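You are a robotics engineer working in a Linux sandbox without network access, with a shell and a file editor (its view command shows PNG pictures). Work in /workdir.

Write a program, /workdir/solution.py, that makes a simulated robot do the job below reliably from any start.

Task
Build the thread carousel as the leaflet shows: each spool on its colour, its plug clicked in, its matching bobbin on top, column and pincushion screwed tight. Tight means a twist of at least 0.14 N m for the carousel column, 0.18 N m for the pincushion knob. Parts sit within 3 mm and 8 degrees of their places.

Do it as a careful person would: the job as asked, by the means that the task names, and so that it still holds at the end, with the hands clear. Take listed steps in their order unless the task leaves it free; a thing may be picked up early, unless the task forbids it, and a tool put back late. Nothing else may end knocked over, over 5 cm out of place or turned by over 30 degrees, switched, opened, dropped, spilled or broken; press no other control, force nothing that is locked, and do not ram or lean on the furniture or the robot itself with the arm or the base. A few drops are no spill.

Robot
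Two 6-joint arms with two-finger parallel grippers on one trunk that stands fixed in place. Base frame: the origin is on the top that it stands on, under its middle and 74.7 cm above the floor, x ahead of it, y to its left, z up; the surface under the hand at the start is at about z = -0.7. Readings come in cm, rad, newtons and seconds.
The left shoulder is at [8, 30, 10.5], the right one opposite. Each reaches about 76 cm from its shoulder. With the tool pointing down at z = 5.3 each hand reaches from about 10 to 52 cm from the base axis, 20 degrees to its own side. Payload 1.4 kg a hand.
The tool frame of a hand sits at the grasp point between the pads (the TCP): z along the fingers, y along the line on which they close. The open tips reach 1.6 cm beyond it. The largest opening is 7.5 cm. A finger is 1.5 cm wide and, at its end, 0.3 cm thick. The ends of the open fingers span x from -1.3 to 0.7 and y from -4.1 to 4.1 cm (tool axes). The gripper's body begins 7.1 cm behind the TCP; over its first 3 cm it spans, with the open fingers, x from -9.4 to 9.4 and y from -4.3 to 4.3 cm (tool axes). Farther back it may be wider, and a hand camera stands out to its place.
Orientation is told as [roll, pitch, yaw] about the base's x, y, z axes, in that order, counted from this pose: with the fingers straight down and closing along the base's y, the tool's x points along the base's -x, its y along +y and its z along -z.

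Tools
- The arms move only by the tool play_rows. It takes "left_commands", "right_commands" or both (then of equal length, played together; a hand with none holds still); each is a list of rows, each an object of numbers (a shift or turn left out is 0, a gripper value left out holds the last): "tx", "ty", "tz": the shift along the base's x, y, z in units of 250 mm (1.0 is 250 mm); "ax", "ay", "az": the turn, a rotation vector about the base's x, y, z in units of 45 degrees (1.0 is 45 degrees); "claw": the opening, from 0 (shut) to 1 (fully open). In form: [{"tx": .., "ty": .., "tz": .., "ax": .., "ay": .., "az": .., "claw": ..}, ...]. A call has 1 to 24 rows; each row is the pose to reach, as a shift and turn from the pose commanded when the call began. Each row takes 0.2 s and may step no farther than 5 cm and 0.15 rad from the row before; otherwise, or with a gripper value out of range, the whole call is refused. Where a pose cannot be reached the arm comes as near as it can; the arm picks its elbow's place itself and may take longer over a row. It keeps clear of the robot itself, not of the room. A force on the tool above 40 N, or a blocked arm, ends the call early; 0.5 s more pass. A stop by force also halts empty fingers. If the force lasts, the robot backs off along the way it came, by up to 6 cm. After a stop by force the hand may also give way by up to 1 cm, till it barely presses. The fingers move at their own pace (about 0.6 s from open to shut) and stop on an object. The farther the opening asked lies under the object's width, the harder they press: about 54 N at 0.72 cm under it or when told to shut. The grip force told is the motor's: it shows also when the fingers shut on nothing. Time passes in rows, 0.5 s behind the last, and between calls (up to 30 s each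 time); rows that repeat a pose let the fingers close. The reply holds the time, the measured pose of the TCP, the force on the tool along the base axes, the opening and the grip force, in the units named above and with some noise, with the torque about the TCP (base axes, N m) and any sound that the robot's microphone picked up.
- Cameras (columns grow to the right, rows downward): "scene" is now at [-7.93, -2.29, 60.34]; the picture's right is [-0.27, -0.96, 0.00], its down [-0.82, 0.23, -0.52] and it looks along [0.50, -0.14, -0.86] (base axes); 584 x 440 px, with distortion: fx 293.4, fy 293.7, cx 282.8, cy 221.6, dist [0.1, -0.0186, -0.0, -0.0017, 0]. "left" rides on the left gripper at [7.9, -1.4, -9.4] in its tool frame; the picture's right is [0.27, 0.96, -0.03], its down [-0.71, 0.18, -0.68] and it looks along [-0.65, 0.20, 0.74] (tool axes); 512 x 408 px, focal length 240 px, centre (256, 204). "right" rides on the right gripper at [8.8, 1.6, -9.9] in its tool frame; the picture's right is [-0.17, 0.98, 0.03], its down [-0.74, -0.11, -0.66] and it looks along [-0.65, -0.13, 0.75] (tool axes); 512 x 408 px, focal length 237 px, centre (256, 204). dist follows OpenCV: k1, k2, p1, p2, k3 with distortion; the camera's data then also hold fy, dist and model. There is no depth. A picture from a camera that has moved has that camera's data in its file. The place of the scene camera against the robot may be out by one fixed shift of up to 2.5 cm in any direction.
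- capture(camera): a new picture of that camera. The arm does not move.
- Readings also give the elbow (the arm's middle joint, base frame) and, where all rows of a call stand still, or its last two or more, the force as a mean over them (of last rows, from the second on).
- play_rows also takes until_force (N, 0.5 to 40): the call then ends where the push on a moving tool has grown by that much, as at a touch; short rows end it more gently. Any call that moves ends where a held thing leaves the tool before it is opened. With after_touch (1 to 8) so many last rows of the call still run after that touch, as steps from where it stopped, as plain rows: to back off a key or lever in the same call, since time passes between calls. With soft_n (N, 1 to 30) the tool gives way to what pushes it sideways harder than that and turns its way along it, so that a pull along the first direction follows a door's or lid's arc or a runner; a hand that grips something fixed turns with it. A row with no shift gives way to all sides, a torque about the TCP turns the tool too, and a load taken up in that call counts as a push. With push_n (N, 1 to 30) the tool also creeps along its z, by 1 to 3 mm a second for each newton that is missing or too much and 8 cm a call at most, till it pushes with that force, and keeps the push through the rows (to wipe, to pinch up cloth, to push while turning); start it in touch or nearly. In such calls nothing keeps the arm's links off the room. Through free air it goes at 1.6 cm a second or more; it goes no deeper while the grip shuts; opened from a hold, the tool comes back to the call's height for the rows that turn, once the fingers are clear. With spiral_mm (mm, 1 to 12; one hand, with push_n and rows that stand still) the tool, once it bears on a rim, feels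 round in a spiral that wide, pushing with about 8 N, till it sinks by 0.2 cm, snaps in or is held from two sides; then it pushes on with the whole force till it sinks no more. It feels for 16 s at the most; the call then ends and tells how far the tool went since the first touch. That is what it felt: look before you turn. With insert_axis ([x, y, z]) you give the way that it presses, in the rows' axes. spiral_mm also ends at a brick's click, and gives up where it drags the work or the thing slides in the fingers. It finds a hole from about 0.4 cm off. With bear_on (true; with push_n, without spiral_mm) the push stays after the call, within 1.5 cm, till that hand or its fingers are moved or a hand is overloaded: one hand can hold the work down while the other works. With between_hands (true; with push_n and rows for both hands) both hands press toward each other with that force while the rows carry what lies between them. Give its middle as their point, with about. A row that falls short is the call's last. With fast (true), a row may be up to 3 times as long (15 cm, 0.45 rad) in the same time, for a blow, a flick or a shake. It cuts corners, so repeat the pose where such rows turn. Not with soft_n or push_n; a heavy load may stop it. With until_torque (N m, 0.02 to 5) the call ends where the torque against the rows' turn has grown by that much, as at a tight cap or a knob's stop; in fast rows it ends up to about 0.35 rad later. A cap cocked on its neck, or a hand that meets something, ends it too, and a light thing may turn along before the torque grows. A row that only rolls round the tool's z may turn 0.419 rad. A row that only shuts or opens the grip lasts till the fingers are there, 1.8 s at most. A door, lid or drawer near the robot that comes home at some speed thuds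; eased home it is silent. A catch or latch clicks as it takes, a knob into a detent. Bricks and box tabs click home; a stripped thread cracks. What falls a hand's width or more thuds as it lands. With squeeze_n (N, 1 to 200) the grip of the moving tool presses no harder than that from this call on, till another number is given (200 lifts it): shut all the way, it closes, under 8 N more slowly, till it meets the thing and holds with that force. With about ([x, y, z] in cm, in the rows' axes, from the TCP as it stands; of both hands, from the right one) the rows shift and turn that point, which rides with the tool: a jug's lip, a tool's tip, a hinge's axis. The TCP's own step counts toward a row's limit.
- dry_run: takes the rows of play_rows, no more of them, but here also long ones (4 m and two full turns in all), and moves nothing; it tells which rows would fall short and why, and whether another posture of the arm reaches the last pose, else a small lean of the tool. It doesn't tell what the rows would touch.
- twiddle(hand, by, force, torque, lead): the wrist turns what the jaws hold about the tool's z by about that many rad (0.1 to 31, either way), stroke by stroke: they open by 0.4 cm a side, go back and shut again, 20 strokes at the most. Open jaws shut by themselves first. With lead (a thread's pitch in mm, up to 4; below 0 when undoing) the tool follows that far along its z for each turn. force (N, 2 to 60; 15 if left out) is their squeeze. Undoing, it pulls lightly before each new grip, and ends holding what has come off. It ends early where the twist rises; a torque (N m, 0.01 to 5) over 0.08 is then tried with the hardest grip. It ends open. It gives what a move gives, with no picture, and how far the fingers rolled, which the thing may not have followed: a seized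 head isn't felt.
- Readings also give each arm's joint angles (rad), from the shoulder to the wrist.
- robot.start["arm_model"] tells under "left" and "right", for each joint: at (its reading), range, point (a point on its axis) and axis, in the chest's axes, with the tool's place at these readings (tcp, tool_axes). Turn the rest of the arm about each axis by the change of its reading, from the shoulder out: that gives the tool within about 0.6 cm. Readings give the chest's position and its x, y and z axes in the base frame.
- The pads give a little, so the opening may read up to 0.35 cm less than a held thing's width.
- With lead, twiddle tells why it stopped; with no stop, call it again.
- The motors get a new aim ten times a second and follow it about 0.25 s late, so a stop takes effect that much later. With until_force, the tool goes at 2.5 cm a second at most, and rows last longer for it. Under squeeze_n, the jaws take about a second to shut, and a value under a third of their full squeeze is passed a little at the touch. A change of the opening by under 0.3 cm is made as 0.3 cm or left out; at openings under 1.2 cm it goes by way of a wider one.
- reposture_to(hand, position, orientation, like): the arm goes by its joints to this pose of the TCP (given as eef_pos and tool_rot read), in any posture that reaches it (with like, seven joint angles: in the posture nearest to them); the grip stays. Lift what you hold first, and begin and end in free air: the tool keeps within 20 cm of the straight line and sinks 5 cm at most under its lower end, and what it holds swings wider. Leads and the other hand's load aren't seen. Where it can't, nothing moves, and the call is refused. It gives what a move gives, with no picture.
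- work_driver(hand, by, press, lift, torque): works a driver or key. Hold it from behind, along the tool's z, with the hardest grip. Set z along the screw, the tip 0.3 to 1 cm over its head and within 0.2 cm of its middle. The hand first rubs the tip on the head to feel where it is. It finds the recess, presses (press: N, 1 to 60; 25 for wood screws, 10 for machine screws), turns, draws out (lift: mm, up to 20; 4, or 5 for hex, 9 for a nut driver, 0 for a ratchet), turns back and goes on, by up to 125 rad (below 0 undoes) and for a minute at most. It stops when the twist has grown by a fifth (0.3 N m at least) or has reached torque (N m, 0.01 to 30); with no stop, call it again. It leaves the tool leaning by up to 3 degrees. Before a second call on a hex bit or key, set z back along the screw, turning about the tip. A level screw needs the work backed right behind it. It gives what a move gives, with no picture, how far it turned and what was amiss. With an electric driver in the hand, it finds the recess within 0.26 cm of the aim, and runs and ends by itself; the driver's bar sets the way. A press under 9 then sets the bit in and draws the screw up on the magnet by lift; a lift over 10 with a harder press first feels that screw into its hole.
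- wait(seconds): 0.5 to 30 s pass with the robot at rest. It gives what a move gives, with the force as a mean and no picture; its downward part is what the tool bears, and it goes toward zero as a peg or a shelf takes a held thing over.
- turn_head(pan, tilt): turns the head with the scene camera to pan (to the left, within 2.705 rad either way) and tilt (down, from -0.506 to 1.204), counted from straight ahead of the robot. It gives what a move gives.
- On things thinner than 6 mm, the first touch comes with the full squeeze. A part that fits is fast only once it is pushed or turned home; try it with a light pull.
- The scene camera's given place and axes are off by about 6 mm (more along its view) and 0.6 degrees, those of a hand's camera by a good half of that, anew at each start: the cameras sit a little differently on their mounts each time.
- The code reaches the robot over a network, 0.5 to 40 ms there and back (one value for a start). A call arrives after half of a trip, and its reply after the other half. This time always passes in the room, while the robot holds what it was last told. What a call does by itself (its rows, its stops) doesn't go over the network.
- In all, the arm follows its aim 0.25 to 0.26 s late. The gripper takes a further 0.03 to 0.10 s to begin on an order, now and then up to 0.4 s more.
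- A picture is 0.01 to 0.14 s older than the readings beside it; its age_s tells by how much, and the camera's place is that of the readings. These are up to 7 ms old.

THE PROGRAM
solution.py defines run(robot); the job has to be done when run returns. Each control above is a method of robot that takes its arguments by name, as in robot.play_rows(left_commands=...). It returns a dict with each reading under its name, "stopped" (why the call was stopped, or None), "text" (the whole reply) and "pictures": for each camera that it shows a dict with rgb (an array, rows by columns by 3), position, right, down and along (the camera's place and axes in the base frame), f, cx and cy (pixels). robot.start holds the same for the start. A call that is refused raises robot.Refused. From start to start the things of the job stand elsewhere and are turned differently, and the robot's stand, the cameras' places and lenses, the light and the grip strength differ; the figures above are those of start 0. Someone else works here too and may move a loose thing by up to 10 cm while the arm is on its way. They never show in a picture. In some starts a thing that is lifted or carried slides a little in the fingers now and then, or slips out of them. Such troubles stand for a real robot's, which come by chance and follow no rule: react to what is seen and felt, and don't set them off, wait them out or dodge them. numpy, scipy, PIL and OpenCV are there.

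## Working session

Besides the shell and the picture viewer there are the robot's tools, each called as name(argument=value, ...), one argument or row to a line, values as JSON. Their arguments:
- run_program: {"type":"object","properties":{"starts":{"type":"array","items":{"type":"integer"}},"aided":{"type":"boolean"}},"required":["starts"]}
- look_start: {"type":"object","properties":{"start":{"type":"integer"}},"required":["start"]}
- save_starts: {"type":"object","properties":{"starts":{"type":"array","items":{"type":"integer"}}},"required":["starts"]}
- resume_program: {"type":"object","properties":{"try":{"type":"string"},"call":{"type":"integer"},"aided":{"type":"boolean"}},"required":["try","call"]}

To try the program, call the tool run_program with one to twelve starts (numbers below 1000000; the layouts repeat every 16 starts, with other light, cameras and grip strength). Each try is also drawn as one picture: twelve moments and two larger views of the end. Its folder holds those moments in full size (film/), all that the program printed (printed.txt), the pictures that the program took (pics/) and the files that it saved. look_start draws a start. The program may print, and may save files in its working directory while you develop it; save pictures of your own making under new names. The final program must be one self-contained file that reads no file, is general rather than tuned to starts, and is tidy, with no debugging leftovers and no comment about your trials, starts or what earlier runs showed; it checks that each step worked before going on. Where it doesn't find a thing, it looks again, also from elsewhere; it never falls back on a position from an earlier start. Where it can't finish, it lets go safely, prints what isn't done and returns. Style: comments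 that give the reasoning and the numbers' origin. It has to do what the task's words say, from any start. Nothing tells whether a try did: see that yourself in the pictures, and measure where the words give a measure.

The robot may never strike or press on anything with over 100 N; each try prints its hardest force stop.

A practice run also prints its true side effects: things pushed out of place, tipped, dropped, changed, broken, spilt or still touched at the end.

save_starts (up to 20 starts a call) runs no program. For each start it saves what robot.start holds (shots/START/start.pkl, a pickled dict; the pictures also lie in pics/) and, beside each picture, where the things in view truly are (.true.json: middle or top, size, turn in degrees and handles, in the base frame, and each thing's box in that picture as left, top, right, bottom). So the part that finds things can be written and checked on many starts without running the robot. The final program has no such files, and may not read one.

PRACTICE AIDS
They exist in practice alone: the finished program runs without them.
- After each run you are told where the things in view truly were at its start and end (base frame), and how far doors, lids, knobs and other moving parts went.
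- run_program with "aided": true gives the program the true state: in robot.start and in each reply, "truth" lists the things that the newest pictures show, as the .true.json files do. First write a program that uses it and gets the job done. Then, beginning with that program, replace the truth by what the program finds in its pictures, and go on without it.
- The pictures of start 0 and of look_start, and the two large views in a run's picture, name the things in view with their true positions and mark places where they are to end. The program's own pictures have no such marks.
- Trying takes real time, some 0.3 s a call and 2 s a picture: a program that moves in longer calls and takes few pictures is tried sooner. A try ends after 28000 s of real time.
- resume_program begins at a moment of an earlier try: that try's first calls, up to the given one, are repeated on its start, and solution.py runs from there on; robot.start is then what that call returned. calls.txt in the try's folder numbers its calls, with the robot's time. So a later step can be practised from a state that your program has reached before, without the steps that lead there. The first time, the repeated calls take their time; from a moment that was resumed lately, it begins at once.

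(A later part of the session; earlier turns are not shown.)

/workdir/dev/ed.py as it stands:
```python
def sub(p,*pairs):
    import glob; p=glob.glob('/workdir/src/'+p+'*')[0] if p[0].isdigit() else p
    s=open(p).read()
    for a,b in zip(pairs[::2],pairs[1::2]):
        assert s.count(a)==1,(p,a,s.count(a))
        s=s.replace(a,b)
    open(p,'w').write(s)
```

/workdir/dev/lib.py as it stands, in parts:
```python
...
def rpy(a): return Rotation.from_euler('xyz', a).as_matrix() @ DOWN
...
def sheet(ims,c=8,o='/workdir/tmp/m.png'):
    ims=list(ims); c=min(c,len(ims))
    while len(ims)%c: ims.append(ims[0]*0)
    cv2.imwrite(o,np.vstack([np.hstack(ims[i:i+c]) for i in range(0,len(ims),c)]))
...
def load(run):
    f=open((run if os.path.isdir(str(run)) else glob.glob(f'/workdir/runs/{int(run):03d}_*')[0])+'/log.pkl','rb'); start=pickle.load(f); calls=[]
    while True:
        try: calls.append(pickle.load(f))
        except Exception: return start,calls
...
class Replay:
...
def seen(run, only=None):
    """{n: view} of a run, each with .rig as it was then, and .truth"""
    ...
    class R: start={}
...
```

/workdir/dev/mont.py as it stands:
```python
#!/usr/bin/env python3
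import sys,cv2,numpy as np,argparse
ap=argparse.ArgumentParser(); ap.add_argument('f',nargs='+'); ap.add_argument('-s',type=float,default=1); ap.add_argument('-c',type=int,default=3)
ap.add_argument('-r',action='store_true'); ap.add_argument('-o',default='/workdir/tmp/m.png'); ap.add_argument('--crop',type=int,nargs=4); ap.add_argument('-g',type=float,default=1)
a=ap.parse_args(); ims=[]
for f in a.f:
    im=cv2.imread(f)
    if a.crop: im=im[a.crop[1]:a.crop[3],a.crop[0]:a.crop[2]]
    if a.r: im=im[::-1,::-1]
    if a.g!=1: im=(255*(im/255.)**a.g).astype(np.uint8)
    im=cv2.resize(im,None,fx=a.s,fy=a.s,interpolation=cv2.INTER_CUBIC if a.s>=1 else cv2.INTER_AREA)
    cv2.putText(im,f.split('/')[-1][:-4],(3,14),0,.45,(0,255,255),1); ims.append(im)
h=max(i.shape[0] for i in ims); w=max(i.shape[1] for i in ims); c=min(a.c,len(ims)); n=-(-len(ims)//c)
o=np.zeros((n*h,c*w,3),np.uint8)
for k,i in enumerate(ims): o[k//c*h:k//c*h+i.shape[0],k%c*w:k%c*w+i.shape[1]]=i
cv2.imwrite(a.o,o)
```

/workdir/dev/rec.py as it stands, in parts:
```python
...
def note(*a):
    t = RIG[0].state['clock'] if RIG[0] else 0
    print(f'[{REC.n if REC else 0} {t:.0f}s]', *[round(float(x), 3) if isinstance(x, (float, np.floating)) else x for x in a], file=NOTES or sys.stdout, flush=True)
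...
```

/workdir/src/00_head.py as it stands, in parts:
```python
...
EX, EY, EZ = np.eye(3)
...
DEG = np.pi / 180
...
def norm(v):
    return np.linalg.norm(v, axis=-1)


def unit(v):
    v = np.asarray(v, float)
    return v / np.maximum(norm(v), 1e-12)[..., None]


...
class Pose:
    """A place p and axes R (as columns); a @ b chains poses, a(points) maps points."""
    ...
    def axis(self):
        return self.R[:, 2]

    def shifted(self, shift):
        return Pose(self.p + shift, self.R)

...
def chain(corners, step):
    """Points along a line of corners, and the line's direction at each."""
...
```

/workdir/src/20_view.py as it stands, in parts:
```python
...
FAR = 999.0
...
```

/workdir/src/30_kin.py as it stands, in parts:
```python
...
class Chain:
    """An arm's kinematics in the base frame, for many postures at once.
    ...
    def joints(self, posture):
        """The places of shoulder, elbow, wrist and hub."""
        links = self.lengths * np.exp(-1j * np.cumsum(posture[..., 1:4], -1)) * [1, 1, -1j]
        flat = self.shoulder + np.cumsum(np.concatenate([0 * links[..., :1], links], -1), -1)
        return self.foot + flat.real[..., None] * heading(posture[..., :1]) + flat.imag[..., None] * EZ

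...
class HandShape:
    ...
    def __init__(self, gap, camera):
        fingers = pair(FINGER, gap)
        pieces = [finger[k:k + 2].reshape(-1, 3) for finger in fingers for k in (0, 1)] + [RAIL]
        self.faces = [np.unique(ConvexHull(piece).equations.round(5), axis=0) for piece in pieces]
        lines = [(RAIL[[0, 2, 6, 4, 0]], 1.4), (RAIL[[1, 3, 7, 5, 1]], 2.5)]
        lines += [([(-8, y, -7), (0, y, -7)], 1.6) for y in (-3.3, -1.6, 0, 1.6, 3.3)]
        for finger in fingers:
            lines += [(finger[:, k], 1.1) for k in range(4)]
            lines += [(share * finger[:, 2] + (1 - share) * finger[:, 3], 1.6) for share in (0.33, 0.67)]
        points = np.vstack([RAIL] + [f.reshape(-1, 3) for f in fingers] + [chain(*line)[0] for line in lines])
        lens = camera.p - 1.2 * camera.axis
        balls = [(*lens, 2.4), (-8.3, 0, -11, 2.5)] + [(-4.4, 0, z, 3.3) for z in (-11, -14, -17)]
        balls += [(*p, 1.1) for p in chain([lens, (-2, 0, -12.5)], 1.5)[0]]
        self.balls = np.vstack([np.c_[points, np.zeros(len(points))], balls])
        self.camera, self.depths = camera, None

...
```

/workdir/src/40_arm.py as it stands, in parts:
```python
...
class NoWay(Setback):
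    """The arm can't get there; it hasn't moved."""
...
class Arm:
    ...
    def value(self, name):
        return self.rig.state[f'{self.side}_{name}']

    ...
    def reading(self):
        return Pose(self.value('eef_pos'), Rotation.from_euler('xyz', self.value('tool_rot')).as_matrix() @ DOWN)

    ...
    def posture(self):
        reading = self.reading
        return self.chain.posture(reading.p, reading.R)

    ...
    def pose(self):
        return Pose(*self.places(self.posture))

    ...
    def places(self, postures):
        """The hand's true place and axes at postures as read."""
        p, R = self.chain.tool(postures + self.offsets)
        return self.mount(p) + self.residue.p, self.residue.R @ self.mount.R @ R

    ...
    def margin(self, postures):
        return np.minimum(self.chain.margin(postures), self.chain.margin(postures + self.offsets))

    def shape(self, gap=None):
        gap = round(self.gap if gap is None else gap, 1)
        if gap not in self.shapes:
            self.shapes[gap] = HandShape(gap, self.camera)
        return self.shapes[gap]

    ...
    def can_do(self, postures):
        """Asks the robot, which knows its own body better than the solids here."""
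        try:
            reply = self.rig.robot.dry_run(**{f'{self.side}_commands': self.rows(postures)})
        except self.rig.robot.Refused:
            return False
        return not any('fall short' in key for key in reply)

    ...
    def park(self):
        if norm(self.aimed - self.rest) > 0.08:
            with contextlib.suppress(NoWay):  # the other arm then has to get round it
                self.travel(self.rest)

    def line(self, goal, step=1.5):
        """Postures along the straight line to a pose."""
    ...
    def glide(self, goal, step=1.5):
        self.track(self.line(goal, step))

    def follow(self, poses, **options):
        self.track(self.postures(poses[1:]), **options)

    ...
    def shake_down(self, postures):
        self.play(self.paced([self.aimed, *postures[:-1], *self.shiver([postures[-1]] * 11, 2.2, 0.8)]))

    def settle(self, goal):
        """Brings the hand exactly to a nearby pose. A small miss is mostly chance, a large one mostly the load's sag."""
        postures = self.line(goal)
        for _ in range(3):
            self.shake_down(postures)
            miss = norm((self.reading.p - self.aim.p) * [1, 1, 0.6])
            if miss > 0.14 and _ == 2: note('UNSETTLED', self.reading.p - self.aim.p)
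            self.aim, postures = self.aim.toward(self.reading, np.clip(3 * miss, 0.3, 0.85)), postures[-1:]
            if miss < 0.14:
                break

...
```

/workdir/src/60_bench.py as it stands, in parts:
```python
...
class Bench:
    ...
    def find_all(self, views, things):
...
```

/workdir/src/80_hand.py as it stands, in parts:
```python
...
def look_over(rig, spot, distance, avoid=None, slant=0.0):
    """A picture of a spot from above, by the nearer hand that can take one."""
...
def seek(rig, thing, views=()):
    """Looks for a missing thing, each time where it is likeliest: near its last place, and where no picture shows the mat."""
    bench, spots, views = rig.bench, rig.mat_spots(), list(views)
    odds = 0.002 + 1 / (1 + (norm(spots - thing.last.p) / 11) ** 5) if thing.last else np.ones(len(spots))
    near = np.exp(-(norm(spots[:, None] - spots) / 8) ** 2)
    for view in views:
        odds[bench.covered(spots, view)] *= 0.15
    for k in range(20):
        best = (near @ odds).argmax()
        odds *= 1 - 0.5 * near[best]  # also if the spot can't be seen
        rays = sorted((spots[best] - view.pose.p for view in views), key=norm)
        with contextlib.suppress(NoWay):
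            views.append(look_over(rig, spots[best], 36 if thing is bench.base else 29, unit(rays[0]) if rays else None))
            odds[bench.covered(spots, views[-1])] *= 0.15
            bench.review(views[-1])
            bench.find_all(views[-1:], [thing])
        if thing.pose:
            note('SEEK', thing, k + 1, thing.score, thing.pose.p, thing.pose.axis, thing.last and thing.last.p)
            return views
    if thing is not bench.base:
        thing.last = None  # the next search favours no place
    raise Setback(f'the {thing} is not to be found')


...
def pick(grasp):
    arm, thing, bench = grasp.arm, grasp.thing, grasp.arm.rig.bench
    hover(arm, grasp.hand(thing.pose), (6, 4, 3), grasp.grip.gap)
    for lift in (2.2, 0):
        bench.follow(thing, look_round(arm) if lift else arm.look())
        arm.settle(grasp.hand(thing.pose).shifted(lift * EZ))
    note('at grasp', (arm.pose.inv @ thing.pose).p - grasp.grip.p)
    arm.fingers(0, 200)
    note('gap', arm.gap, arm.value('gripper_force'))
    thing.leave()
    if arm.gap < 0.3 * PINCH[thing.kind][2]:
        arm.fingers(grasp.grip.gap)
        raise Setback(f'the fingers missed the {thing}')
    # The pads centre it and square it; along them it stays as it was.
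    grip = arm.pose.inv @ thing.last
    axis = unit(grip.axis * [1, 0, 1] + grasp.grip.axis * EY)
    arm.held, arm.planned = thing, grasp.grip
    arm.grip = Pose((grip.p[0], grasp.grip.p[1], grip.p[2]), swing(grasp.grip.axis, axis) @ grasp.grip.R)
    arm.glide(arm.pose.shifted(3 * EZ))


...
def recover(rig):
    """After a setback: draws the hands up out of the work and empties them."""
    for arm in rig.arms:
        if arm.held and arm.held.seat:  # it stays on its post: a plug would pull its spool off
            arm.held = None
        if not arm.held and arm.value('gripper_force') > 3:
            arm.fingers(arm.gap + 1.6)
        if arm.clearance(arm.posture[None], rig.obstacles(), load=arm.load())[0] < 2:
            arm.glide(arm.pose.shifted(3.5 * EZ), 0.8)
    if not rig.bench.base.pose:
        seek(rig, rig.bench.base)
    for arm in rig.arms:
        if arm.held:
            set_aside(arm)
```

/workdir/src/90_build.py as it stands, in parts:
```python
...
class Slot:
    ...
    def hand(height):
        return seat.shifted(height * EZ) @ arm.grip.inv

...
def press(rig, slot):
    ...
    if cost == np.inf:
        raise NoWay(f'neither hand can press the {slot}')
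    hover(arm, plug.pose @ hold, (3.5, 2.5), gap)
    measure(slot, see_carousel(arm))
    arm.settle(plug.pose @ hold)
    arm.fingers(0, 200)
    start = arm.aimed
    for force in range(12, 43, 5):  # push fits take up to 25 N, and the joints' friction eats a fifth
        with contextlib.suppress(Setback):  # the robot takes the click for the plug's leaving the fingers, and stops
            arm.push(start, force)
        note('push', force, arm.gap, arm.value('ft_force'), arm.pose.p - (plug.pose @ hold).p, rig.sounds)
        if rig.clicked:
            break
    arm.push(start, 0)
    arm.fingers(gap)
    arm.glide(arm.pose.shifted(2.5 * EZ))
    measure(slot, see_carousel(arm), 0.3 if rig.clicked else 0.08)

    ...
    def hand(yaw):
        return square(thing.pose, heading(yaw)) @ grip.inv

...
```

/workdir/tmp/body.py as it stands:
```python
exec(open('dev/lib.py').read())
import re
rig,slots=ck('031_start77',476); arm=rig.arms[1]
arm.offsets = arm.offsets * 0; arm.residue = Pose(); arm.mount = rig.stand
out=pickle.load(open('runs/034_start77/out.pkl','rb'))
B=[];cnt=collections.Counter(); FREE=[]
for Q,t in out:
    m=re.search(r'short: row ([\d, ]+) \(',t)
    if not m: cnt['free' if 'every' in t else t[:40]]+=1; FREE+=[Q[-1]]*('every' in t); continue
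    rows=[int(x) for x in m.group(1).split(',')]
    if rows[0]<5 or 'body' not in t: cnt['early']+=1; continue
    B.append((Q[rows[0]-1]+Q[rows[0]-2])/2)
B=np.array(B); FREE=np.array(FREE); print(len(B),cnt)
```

```bash
cd /workdir && cat > tmp/a.py <<'E'
exec(open('dev/lib.py').read())
import re
for d in sorted(glob.glob('runs/03[13]_*')):
    U=[(int(m[1]),np.array(m[2].split(),float)) for m in re.finditer(r'\[(\d+) \d+s\] UNSETTLED \[(.*?)\]',open(d+'/notes.txt').read())]
    U=[u for u in U if norm(u[1])>.27]
    if not U: continue
    st,calls=load(d)
    for n,u in U:
        name,k,r=calls[n-1]; side='left' if 'left_commands' in k else 'right'
        ch=Chain(st['arm_model'][side],np.array(st['chest position'])); q=ch.posture(np.array(r[side+'_eef_pos']),rpy(r[side+'_tool_rot']))
        print(d[5:],n,side[0],u,q,round(ch.margin(q),2),r[side+'_ft_force'],round(r[side+'_eef_pos'][2],1))
print(ch.low,ch.high)
E
python3 tmp/a.py
```

```text
031_start64 199 l [ 0.08 -0.01 -0.32] [-0.64 -0.72  0.73 -0.15 -0.54 -1.84] 0.21 [2.5, -0.7, 0.0] 8.2
031_start65 334 l [ 0.29 -0.22  0.32] [-0.44 -1.46  2.28 -0.46 -0.66 -1.02] 0.53 [3.3, 0.3, 10.3] 2.0
031_start65 342 l [ 0.02  0.2  -0.27] [-1.54 -2.07  2.3  -0.95  0.67 -0.71] 0.51 [-0.5, 0.6, -1.6] 9.0
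031_start72 84 l [ 0.13  0.   -0.26] [-0.6  -0.53  0.58 -0.21 -1.02 -1.78] 0.28 [6.0, -2.9, -0.8] 10.6
031_start72 162 r [-0.05 -0.19 -0.19] [ 0.87 -0.88  0.92 -0.31  0.15 -0.42] 0.51 [0.1, 0.9, -0.7] 5.7
031_start72 257 l [-0.02  0.12 -0.48] [-0.92 -0.84  0.74 -0.27  0.05 -0.19] 0.44 [-1.8, 3.4, -2.3] 8.8
031_start72 299 r [-0.1   0.36  0.45] [ 1.98 -1.65  2.43 -0.71 -0.73 -1.53] 0.39 [-6.1, -0.6, 14.3] 2.3
031_start72 309 r [-0.1  -0.17 -0.36] [-0.02 -1.59  1.99 -0.99  0.83 -0.76] 0.47 [0.2, 0.3, -1.2] 8.0
031_start73 71 r [-0.06  0.11  0.24] [ 0.47 -0.58  0.69 -0.07  1.05  1.46] 0.25 [-8.2, -1.8, -0.9] 10.4
031_start73 560 l [0.02 0.07 0.27] [-0.62 -0.9   0.75 -0.22  0.1  -0.29] 0.43 [2.9, -2.0, 1.1] 10.8
031_start73 647 r [-0.13  0.07 -0.33] [ 0.8  -0.89  0.65 -0.29  0.01 -0.  ] 0.35 [2.8, 1.7, -1.5] 14.3
031_start75 222 r [ 0.06 -0.22 -0.19] [ 0.44 -1.07  1.21 -0.4   0.01 -0.03] 0.61 [-2.1, -0.8, -1.2] 5.9
031_start76 661 l [ 0.08 -0.01 -0.26] [-0.84 -1.17  0.98 -0.19 -0.   -0.07] 0.39 [-3.4, 4.6, -4.0] 15.4
031_start79 596 r [-0.07 -0.01 -0.48] [ 1.04 -0.8   0.46 -0.02  0.29 -0.47] 0.16 [-2.5, -4.8, -4.8] 13.8
033_start45 234 l [-0.   -0.15 -0.35] [-1.02 -0.77  0.63 -0.08  0.31 -0.97] 0.29 [5.7, -11.3, 3.0] 8.1
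033_start45 330 r [ 0.24 -0.04  0.61] [-0.31 -1.01  1.62 -0.65  0.73  1.61] 0.45 [-1.1, -1.5, 6.3] 1.5
033_start45 338 r [-0.19 -0.   -0.53] [ 0.86 -1.03  1.21 -0.34 -0.94  1.27] 0.36 [-1.4, -1.5, -1.2] 8.1
033_start75 270 r [-0.1  -0.09 -0.24] [ 1.48 -1.11  1.25 -0.24  0.03 -0.58] 0.45 [1.5, 7.4, 1.0] 6.1
033_start81 356 l [ 0.13 -0.13  0.35] [-0.47 -1.38  2.2  -0.39 -0.63 -0.95] 0.6 [1.4, -0.3, 6.1] 2.1
033_start82 408 l [0.09 0.14 0.27] [ 1.19 -1.37  2.16 -0.41 -0.57 -0.87] 0.61 [1.7, 2.9, 5.7] 1.3
033_start83 318 r [ 0.09 -0.32  0.4 ] [-1.36 -1.4   2.21 -0.4   0.63  1.  ] 0.6 [-0.3, -2.1, 14.8] 2.2
033_start83 328 r [-0.13 -0.14 -0.52] [ 0.44 -1.39  1.78 -1.04  0.73 -0.72] 0.57 [-3.2, -0.9, -1.8] 7.8
033_start84 592 r [ 0.24 -0.11  0.17] [-0.41 -1.08  1.39 -0.3   0.37  1.47] 0.51 [-0.5, 0.1, -0.9] 4.5
033_start84 731 r [0.16 0.15 0.17] [ 0.81 -1.24  1.08  0.11  0.2  -1.33] 0.1 [-0.8, -1.3, -1.0] 14.9
033_start86 63 r [ 0.01 -0.    0.57] [ 0.7  -0.67  0.67 -0.27  0.85  1.71] 0.35 [6.5, 2.8, -0.1] 12.4
033_start86 631 r [ 0.01  0.03 -0.3 ] [ 0.99 -0.99  0.85 -0.65  0.07 -0.15] 0.55 [-0.6, -2.4, -2.5] 16.2
033_start88 329 r [-0.1   0.38  0.41] [ 2.   -1.61  2.39 -0.67 -0.73 -1.46] 0.43 [-2.6, 2.5, 12.2] 2.4
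[-2.58 -3.11  0.3  -2.87 -1.3  -2.06] [3.02 0.49 2.81 0.2  1.3  2.06]
```

```bash
cd /workdir && cat > tmp/a.py <<'E'
exec(open('dev/lib.py').read())
import re
for d,n in (('031_start65',334),('031_start72',299),('033_start45',330),('033_start81',356),('033_start82',408),('033_start83',318),('033_start88',329)):
    d='runs/'+d; V=seen(d,range(n-4,n)); v=V[max(V)]; st,calls=load(d); a=v.arm; v.rig.state.update(calls[n-1][2])
    b=a.shape().balls; z=a.pose(b[:,:3])[:,2]-b[:,3]; far=b[:,2]<-3
    print(d[5:],'tip',z[~far].min().round(2),'body',z[far].min().round(2),b[far][z[far].argmin()],'lean',(np.arccos(-a.pose.axis[2])/DEG).round(1),a.pose.R[2].round(2),a.value('moment'),a.value('ft_force'), (np.cross(np.array(a.value('ft_force')),a.value('moment'))*100/norm(np.array(a.value('ft_force')))**2)@a.pose.R)
E
python3 tmp/a.py
```

```text
031_start65 tip 0.51 body 1.3 [-9.4  5.  -7.   0. ] lean 41.0 [ 0.66 -0.01 -0.75] [0.92, -0.65, -0.38] [3.3, 0.3, 10.3] [-9.19  2.76 -5.28]
031_start72 tip 0.56 body 1.31 [-9.4  5.  -7.   0. ] lean 41.3 [ 0.66 -0.01 -0.75] [-0.63, 1.78, 0.04] [-6.1, -0.6, 14.3] [-11.22   2.45  -3.68]
033_start45 tip 0.72 body 1.37 [-9.4 -5.  -7.   0. ] lean 41.6 [ 0.66  0.01 -0.75] [-0.6, 0.44, 0.11] [-1.1, -1.5, 6.3] [-9.76 -3.7  -4.42]
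033_start81 tip 0.56 body 1.26 [-9.4  5.  -7.   0. ] lean 41.5 [ 0.66 -0.   -0.75] [0.52, -0.59, -0.13] [1.4, -0.3, 6.1] [-10.54   0.95  -7.05]
033_start82 tip 0.47 body 1.21 [-9.4  5.  -7.   0. ] lean 41.3 [ 0.66 -0.   -0.75] [0.42, 0.45, 0.01] [1.7, 2.9, 5.7] [-6.6   0.96 -4.43]
033_start83 tip 0.51 body 1.34 [-9.4 -5.  -7.   0. ] lean 40.8 [ 0.65  0.01 -0.76] [-0.79, 1.32, 0.21] [-0.3, -2.1, 14.8] [-8.11 -2.86 -5.82]
033_start88 tip 0.52 body 1.19 [-9.4  5.  -7.   0. ] lean 41.6 [ 0.66 -0.01 -0.75] [-0.82, 1.16, -0.22] [-2.6, 2.5, 12.2] [-7.5   5.86 -5.91]
```

```bash
cd /workdir && cat > tmp/a.py <<'E'
exec(open('tmp/body.py').read())
arm.mount=Pose(); p,R=arm.places(B); f=arm.chain.foot; J=arm.chain.joints(B)
rng=np.random.default_rng(0)
box=np.vstack([chain([(3.5,-10,5.8),(3.5,10,5.8),(-3.5,10,5.8)],.3)[0],chain([(3.5,-10,5.8),(-3.5,-10,5.8)],.3)[0]])+f
S=unit(rng.normal(size=(300,3)))*3.3
P=np.concatenate([np.broadcast_to(box,(len(B),)+box.shape),J[:,:1]+S],1); L=((P-p[:,None])@R).reshape(-1,3)
balls=arm.shape(3.2).balls; ims=[]
for lo,hi in ((0,1.6),(1.6,3),(3,4.5),(4.5,6)):
    im=np.full((480,560,3),255,np.uint8); to=lambda x,z:(int(280+20*x),int(60-20*z))
    for g in range(-20,21): c=(225,)*3 if g%5 else (160,)*3; cv2.line(im,to(g,3),to(g,-21),c); cv2.line(im,to(-14,g),to(14,g),c)
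    m=(abs(L[:,1])>lo)&(abs(L[:,1])<hi)&(abs(L[:,0])<13.9)&(L[:,2]<2.9)&(L[:,2]>-20.9)
    im[(60-20*L[m,2]).astype(int),(280+20*L[m,0]).astype(int)]=0
    for b in balls:
        if lo-b[3]<=abs(b[1])<hi+b[3]: cv2.circle(im,to(b[0],b[2]),max(int(20*b[3]),2),(0,0,255),1)
    ims.append(im)
sheet(ims,2)
E
python3 tmp/a.py
```

```text
2175 Counter({'free': 192, 'early': 133})
```

View /workdir/tmp/m.png

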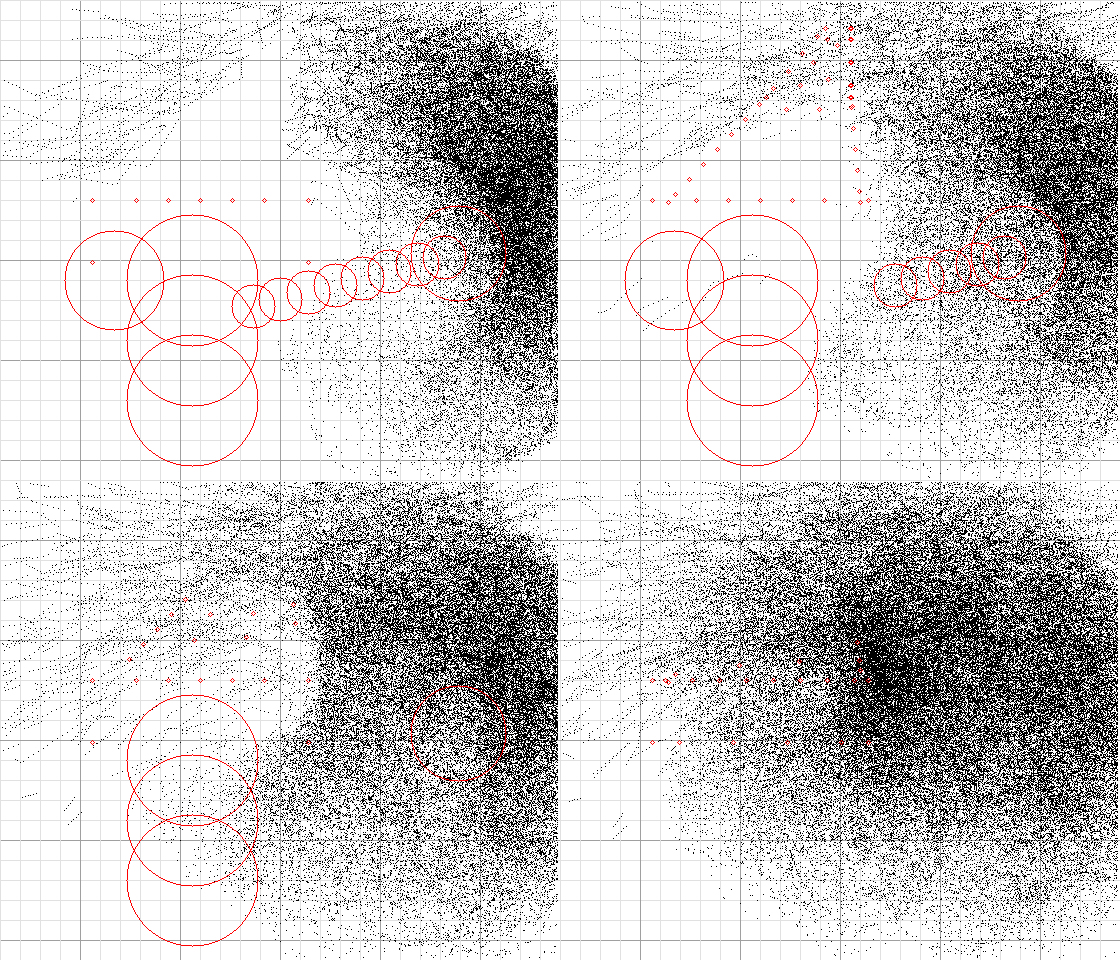

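```bash
cd /workdir && cat > tmp/p.py <<'E'
exec(open('dev/ed.py').read())
sub('30','''        balls += [(*p, 1.1) for p''','''        balls += [(-8.3, side * (gap / 2 + 1.5), -6.2, 1.4) for side in (1, -1)]  # the fingers' heels, which touch down first
        balls += [(*p, 1.1) for p''')
sub('40','''        postures = self.line(goal)
        for _ in range(3):
            self.shake_down(postures)
            miss = norm((self.reading.p - self.aim.p) * [1, 1, 0.6])
            if miss > 0.14 and _ == 2: note('UNSETTLED', self.reading.p - self.aim.p)
''','''        postures, miss = self.line(goal), FAR
        for _ in range(3):
            self.shake_down(postures)
            before, miss = miss, norm((self.reading.p - self.aim.p) * [1, 1, 0.6])
            note('settle', _, self.reading.p - self.aim.p, self.value('ft_force'))
            if miss > 0.8 * before > 0.2:  # no better, so it rests on something
                self.sure = False
                break
''','''    def follow(self, poses, **options):''','''    def draw_up(self, height):
        """Raises the hand, and where the arm's own foot is in the way, takes it outward too."""
        out = unit((self.pose.p - self.foot) * [1, 1, 0])
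        goals = [self.pose.shifted(height * unit(EZ + slant * out)) for slant in (0, 0.4, 1, 2.5, -0.5)]
        self.glide(next((goal for goal in goals if self.can_do(self.line(goal, 0.8))), goals[0]), 0.8)

    def follow(self, poses, **options):''')
sub('80','''            arm.glide(arm.pose.shifted(3.5 * EZ), 0.8)''','''            arm.draw_up(3.5)''',
'''            bench.find_all(views[-1:], [thing])
''','''            bench.find_all(views[-1:], [thing])
            if thing.pose and not thing.paint:  # the edge of a shadow can pass for a pale thing, but not from near by
                bench.follow(thing, look_over(rig, thing.pose.p, 19), afresh=True)
''','''        with contextlib.suppress(NoWay):
            views.append''','''        with contextlib.suppress(Setback):
            views.append''',
'''        arm.settle(grasp.hand(thing.pose).shifted(lift * EZ))
''','''        if not arm.can_do(arm.line(grasp.hand(thing.pose), 0.8)):
            raise NoWay(f'the {arm.side} arm is in its own way at the {thing}')
        arm.settle(grasp.hand(thing.pose).shifted(lift * EZ))
''')
sub('dev/s','''elif k=='UNSETTLED': show=max(map(abs,f))>.3''','''elif k=='settle': show=f[0]>0 and max(map(abs,f[1:4]))>.35''')
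E
python3 tmp/p.py; W=150 dev/n 033_start75 | grep -E '^\[2(3[3-9]|4[0-9]|5[0-9]) ' | head -14;  python3 dev/mont.py runs/033_start75/v0236.jpg runs/033_start75/v024[4-9].jpg -s .6 -c 2
```

```text
[233 428s] carousel .809 [.02 .02 -.01] [-.03 -.22 -.04] True
[233 428s] sighted green spool .8 [.06 -.02 -.03]
[233 428s] height green spool .8 -.032
[233 428s] CHECKPOINT 233 blue spool
[233 428s] plan blue spool 5.996 right 3.517 2.882 -50.0 .0 [13.03 3.19 2.25]
[236 438s] follow blue spool .252 [.62 -.77 .] .0 False
[236 438s] SETBACK the blue spool is not where it was
[236 438s] CHECKPOINT 236 blue spool
[240 445s] SEEK blue spool 1 .903 [63.47 -43.76 2.25] [-. -. 1.] [63.47 -43.76 2.25]
[240 445s] plan blue spool 6.009 right 3.531 2.883 -50.0 .0 [13.03 3.19 2.25]
[244 457s] follow blue spool .806 [-.02 -.01 .] .002 True
[247 467s] UNSETTLED [-.05 .13 -.19]
[248 467s] follow blue spool .692 [.34 .14 -.] .001 True
[251 477s] at grasp [.04 .02 -.08]
```

View /workdir/tmp/m.png

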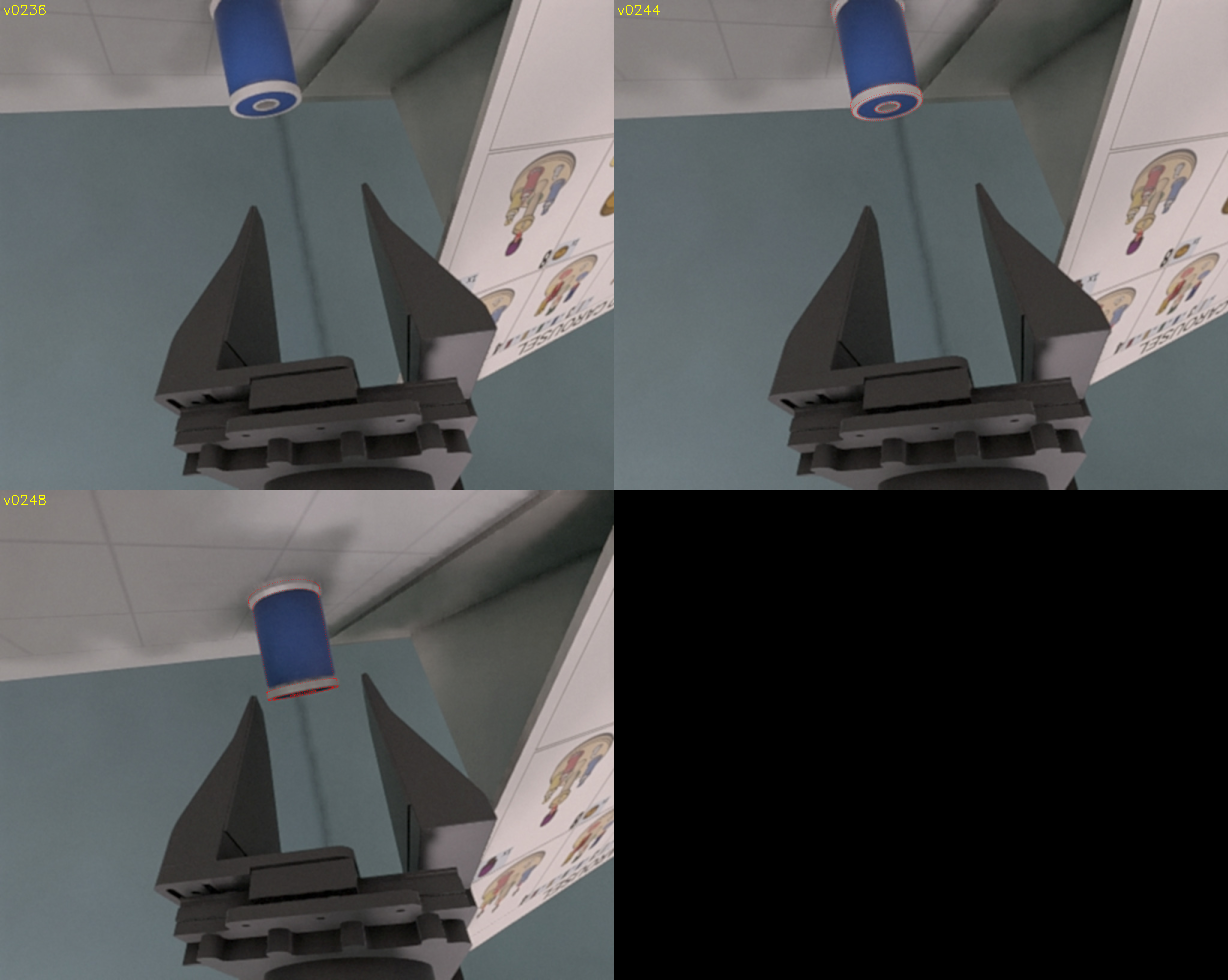

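```bash
cd /workdir && wc -l src/* && cat dev/build.sh && cat dev/dry.py | head -80
```

```text
   113 src/00_head.py
   168 src/10_shapes.py
   274 src/20_view.py
   122 src/30_kin.py
   397 src/40_arm.py
   161 src/50_rig.py
   266 src/60_bench.py
   174 src/70_plan.py
   140 src/80_hand.py
   335 src/90_build.py
  2150 total
#!/bin/bash
# build.sh final | [experiment.py] [checkpoint.pkl]
cd /workdir
if [ "$1" = final ]; then python3 dev/strip.py; else cat src/*.py dev/rec.py > solution.py
for f in "$@"; do case $f in *.pkl) python3 -c "import base64,sys;print('import base64\nCK=pickle.loads(base64.b64decode(%r))'%base64.b64encode(open('$f','rb').read()))" >> solution.py;; *) cat $f >> solution.py;; esac; done; fi
python3 -m py_compile solution.py && wc -l solution.py
"""the whole job on each surveyed layout with a kinematic stand-in and perfect eyes"""
exec(open('/workdir/dev/lib.py').read())
import types
RUNS=sorted(glob.glob('/workdir/runs/0[02][93]_start1??'),key=lambda r:int(r[-3:])%16)
def world(run):
    f=f'/workdir/tmp/found{run[-3:]}.pkl'
    rig,views,T=surveyed(run); B=rig.bench
    if not os.path.exists(f):
        B.find_all(views,B.things); pickle.dump(([(t.pose.p,t.pose.R) for t in B.things],B.disc_paints(views)),open(f,'wb'))
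    P,paints=pickle.load(open(f,'rb'))
    for t,p in zip(B.things,P): t.pose=Pose(*p)
    fk=Fake(0); fk.state={**rig.robot.start,'stopped':None}; rig.robot=fk; rig.state.update(fk.state)
    return rig,paints
LOG=[]
def note(*a):
    if a[0]=='plan': LOG.append(f'{a[1].kind[:2]}{a[2]:.1f}'+(f'{a[3][0]}{a[6]:.0f}'+('s%.0f'%(np.arcsin(np.clip(a[7],-1,1))/DEG))*bool(abs(a[7])>.2)+'>'*(a[8] is not None)+f'({a[4]:.1f},{a[5]:.1f})'*bool(max(a[4:6])>2) if len(a)>4 else f'@{a[1].pose.p[:2].round()}'))
    if a[0]=='stroke': LOG.append(f'S{a[1][0]}{np.arcsin(a[2][0])/DEG:.0f}/{a[3]:.0f}')
    if a[0]=='press' and a[1]>1.3: LOG.append(f'P{a[1]:.1f}')
    if a[0]=='SETBACK': LOG.append(f'!!{a[1]}!!')
def err(a): pass
def checkpoint(*a): pass
Arm.look=lambda s:types.SimpleNamespace(arm=s,pose=s.pose@s.camera)
Bench.review=lambda *a:[]
Bench.follow=Bench.follow_carousel=see_grip=lambda *a,**k:None
Bench.sighted=lambda s,t,*a:(1,t.pose)
Arm.twist=lambda s:1
def _fingers(s,gap,squeeze=None): s.rig.robot.state[s.side+'_finger_gap']=s.rig.state[s.side+'_finger_gap']=gap or max(s.gap-1.3,.4)
Arm.fingers=_fingers
_play=Arm.play
def _p(s,postures,gap=None,**o):
    if gap: _fingers(s,gap)
    m=s.chain.margin(np.array(postures)).min()
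    if m<-.01: LOG.append(f'[limit {m:.2f} {sys._getframe(2).f_code.co_name}]')
    _play(s,postures,gap,**o)
Arm.play=_p
def _push(s,q,f):
    if f==8: s.play([q])
    if f>15:
        s.rig.sounds.append('snap'); t=[t for t in s.rig.bench.fitted if t.kind=='plug' and t.seat.p[2]>7.2][0]; s.rig.bench.seat(t,t.seat.shifted(-.45*EZ))
Arm.push=_push
def job(rig,paints):
    global print; print=lambda *a:None; LOG.clear()
    try:
        for a in rig.arms: a.travel(a.rest,WIDEST)
        build(rig,leaflet_steps(paints))
        for a in rig.arms: a.park()
    except Setback as e: LOG.append(f'FAILED {e}')
    del print
if __name__=='__main__':
  for run in RUNS:
    if len(sys.argv)>1 and str(int(run[-3:])%16) not in sys.argv[1:]: continue
    rig,paints=world(run); t0=time.process_time(); job(rig,paints)
    print(f'L{int(run[-3:])%16}',''.join(p[0] for p in paints),f"{rig.state['clock']:.0f}s cpu{time.process_time()-t0:.0f}",*LOG,flush=True)
```

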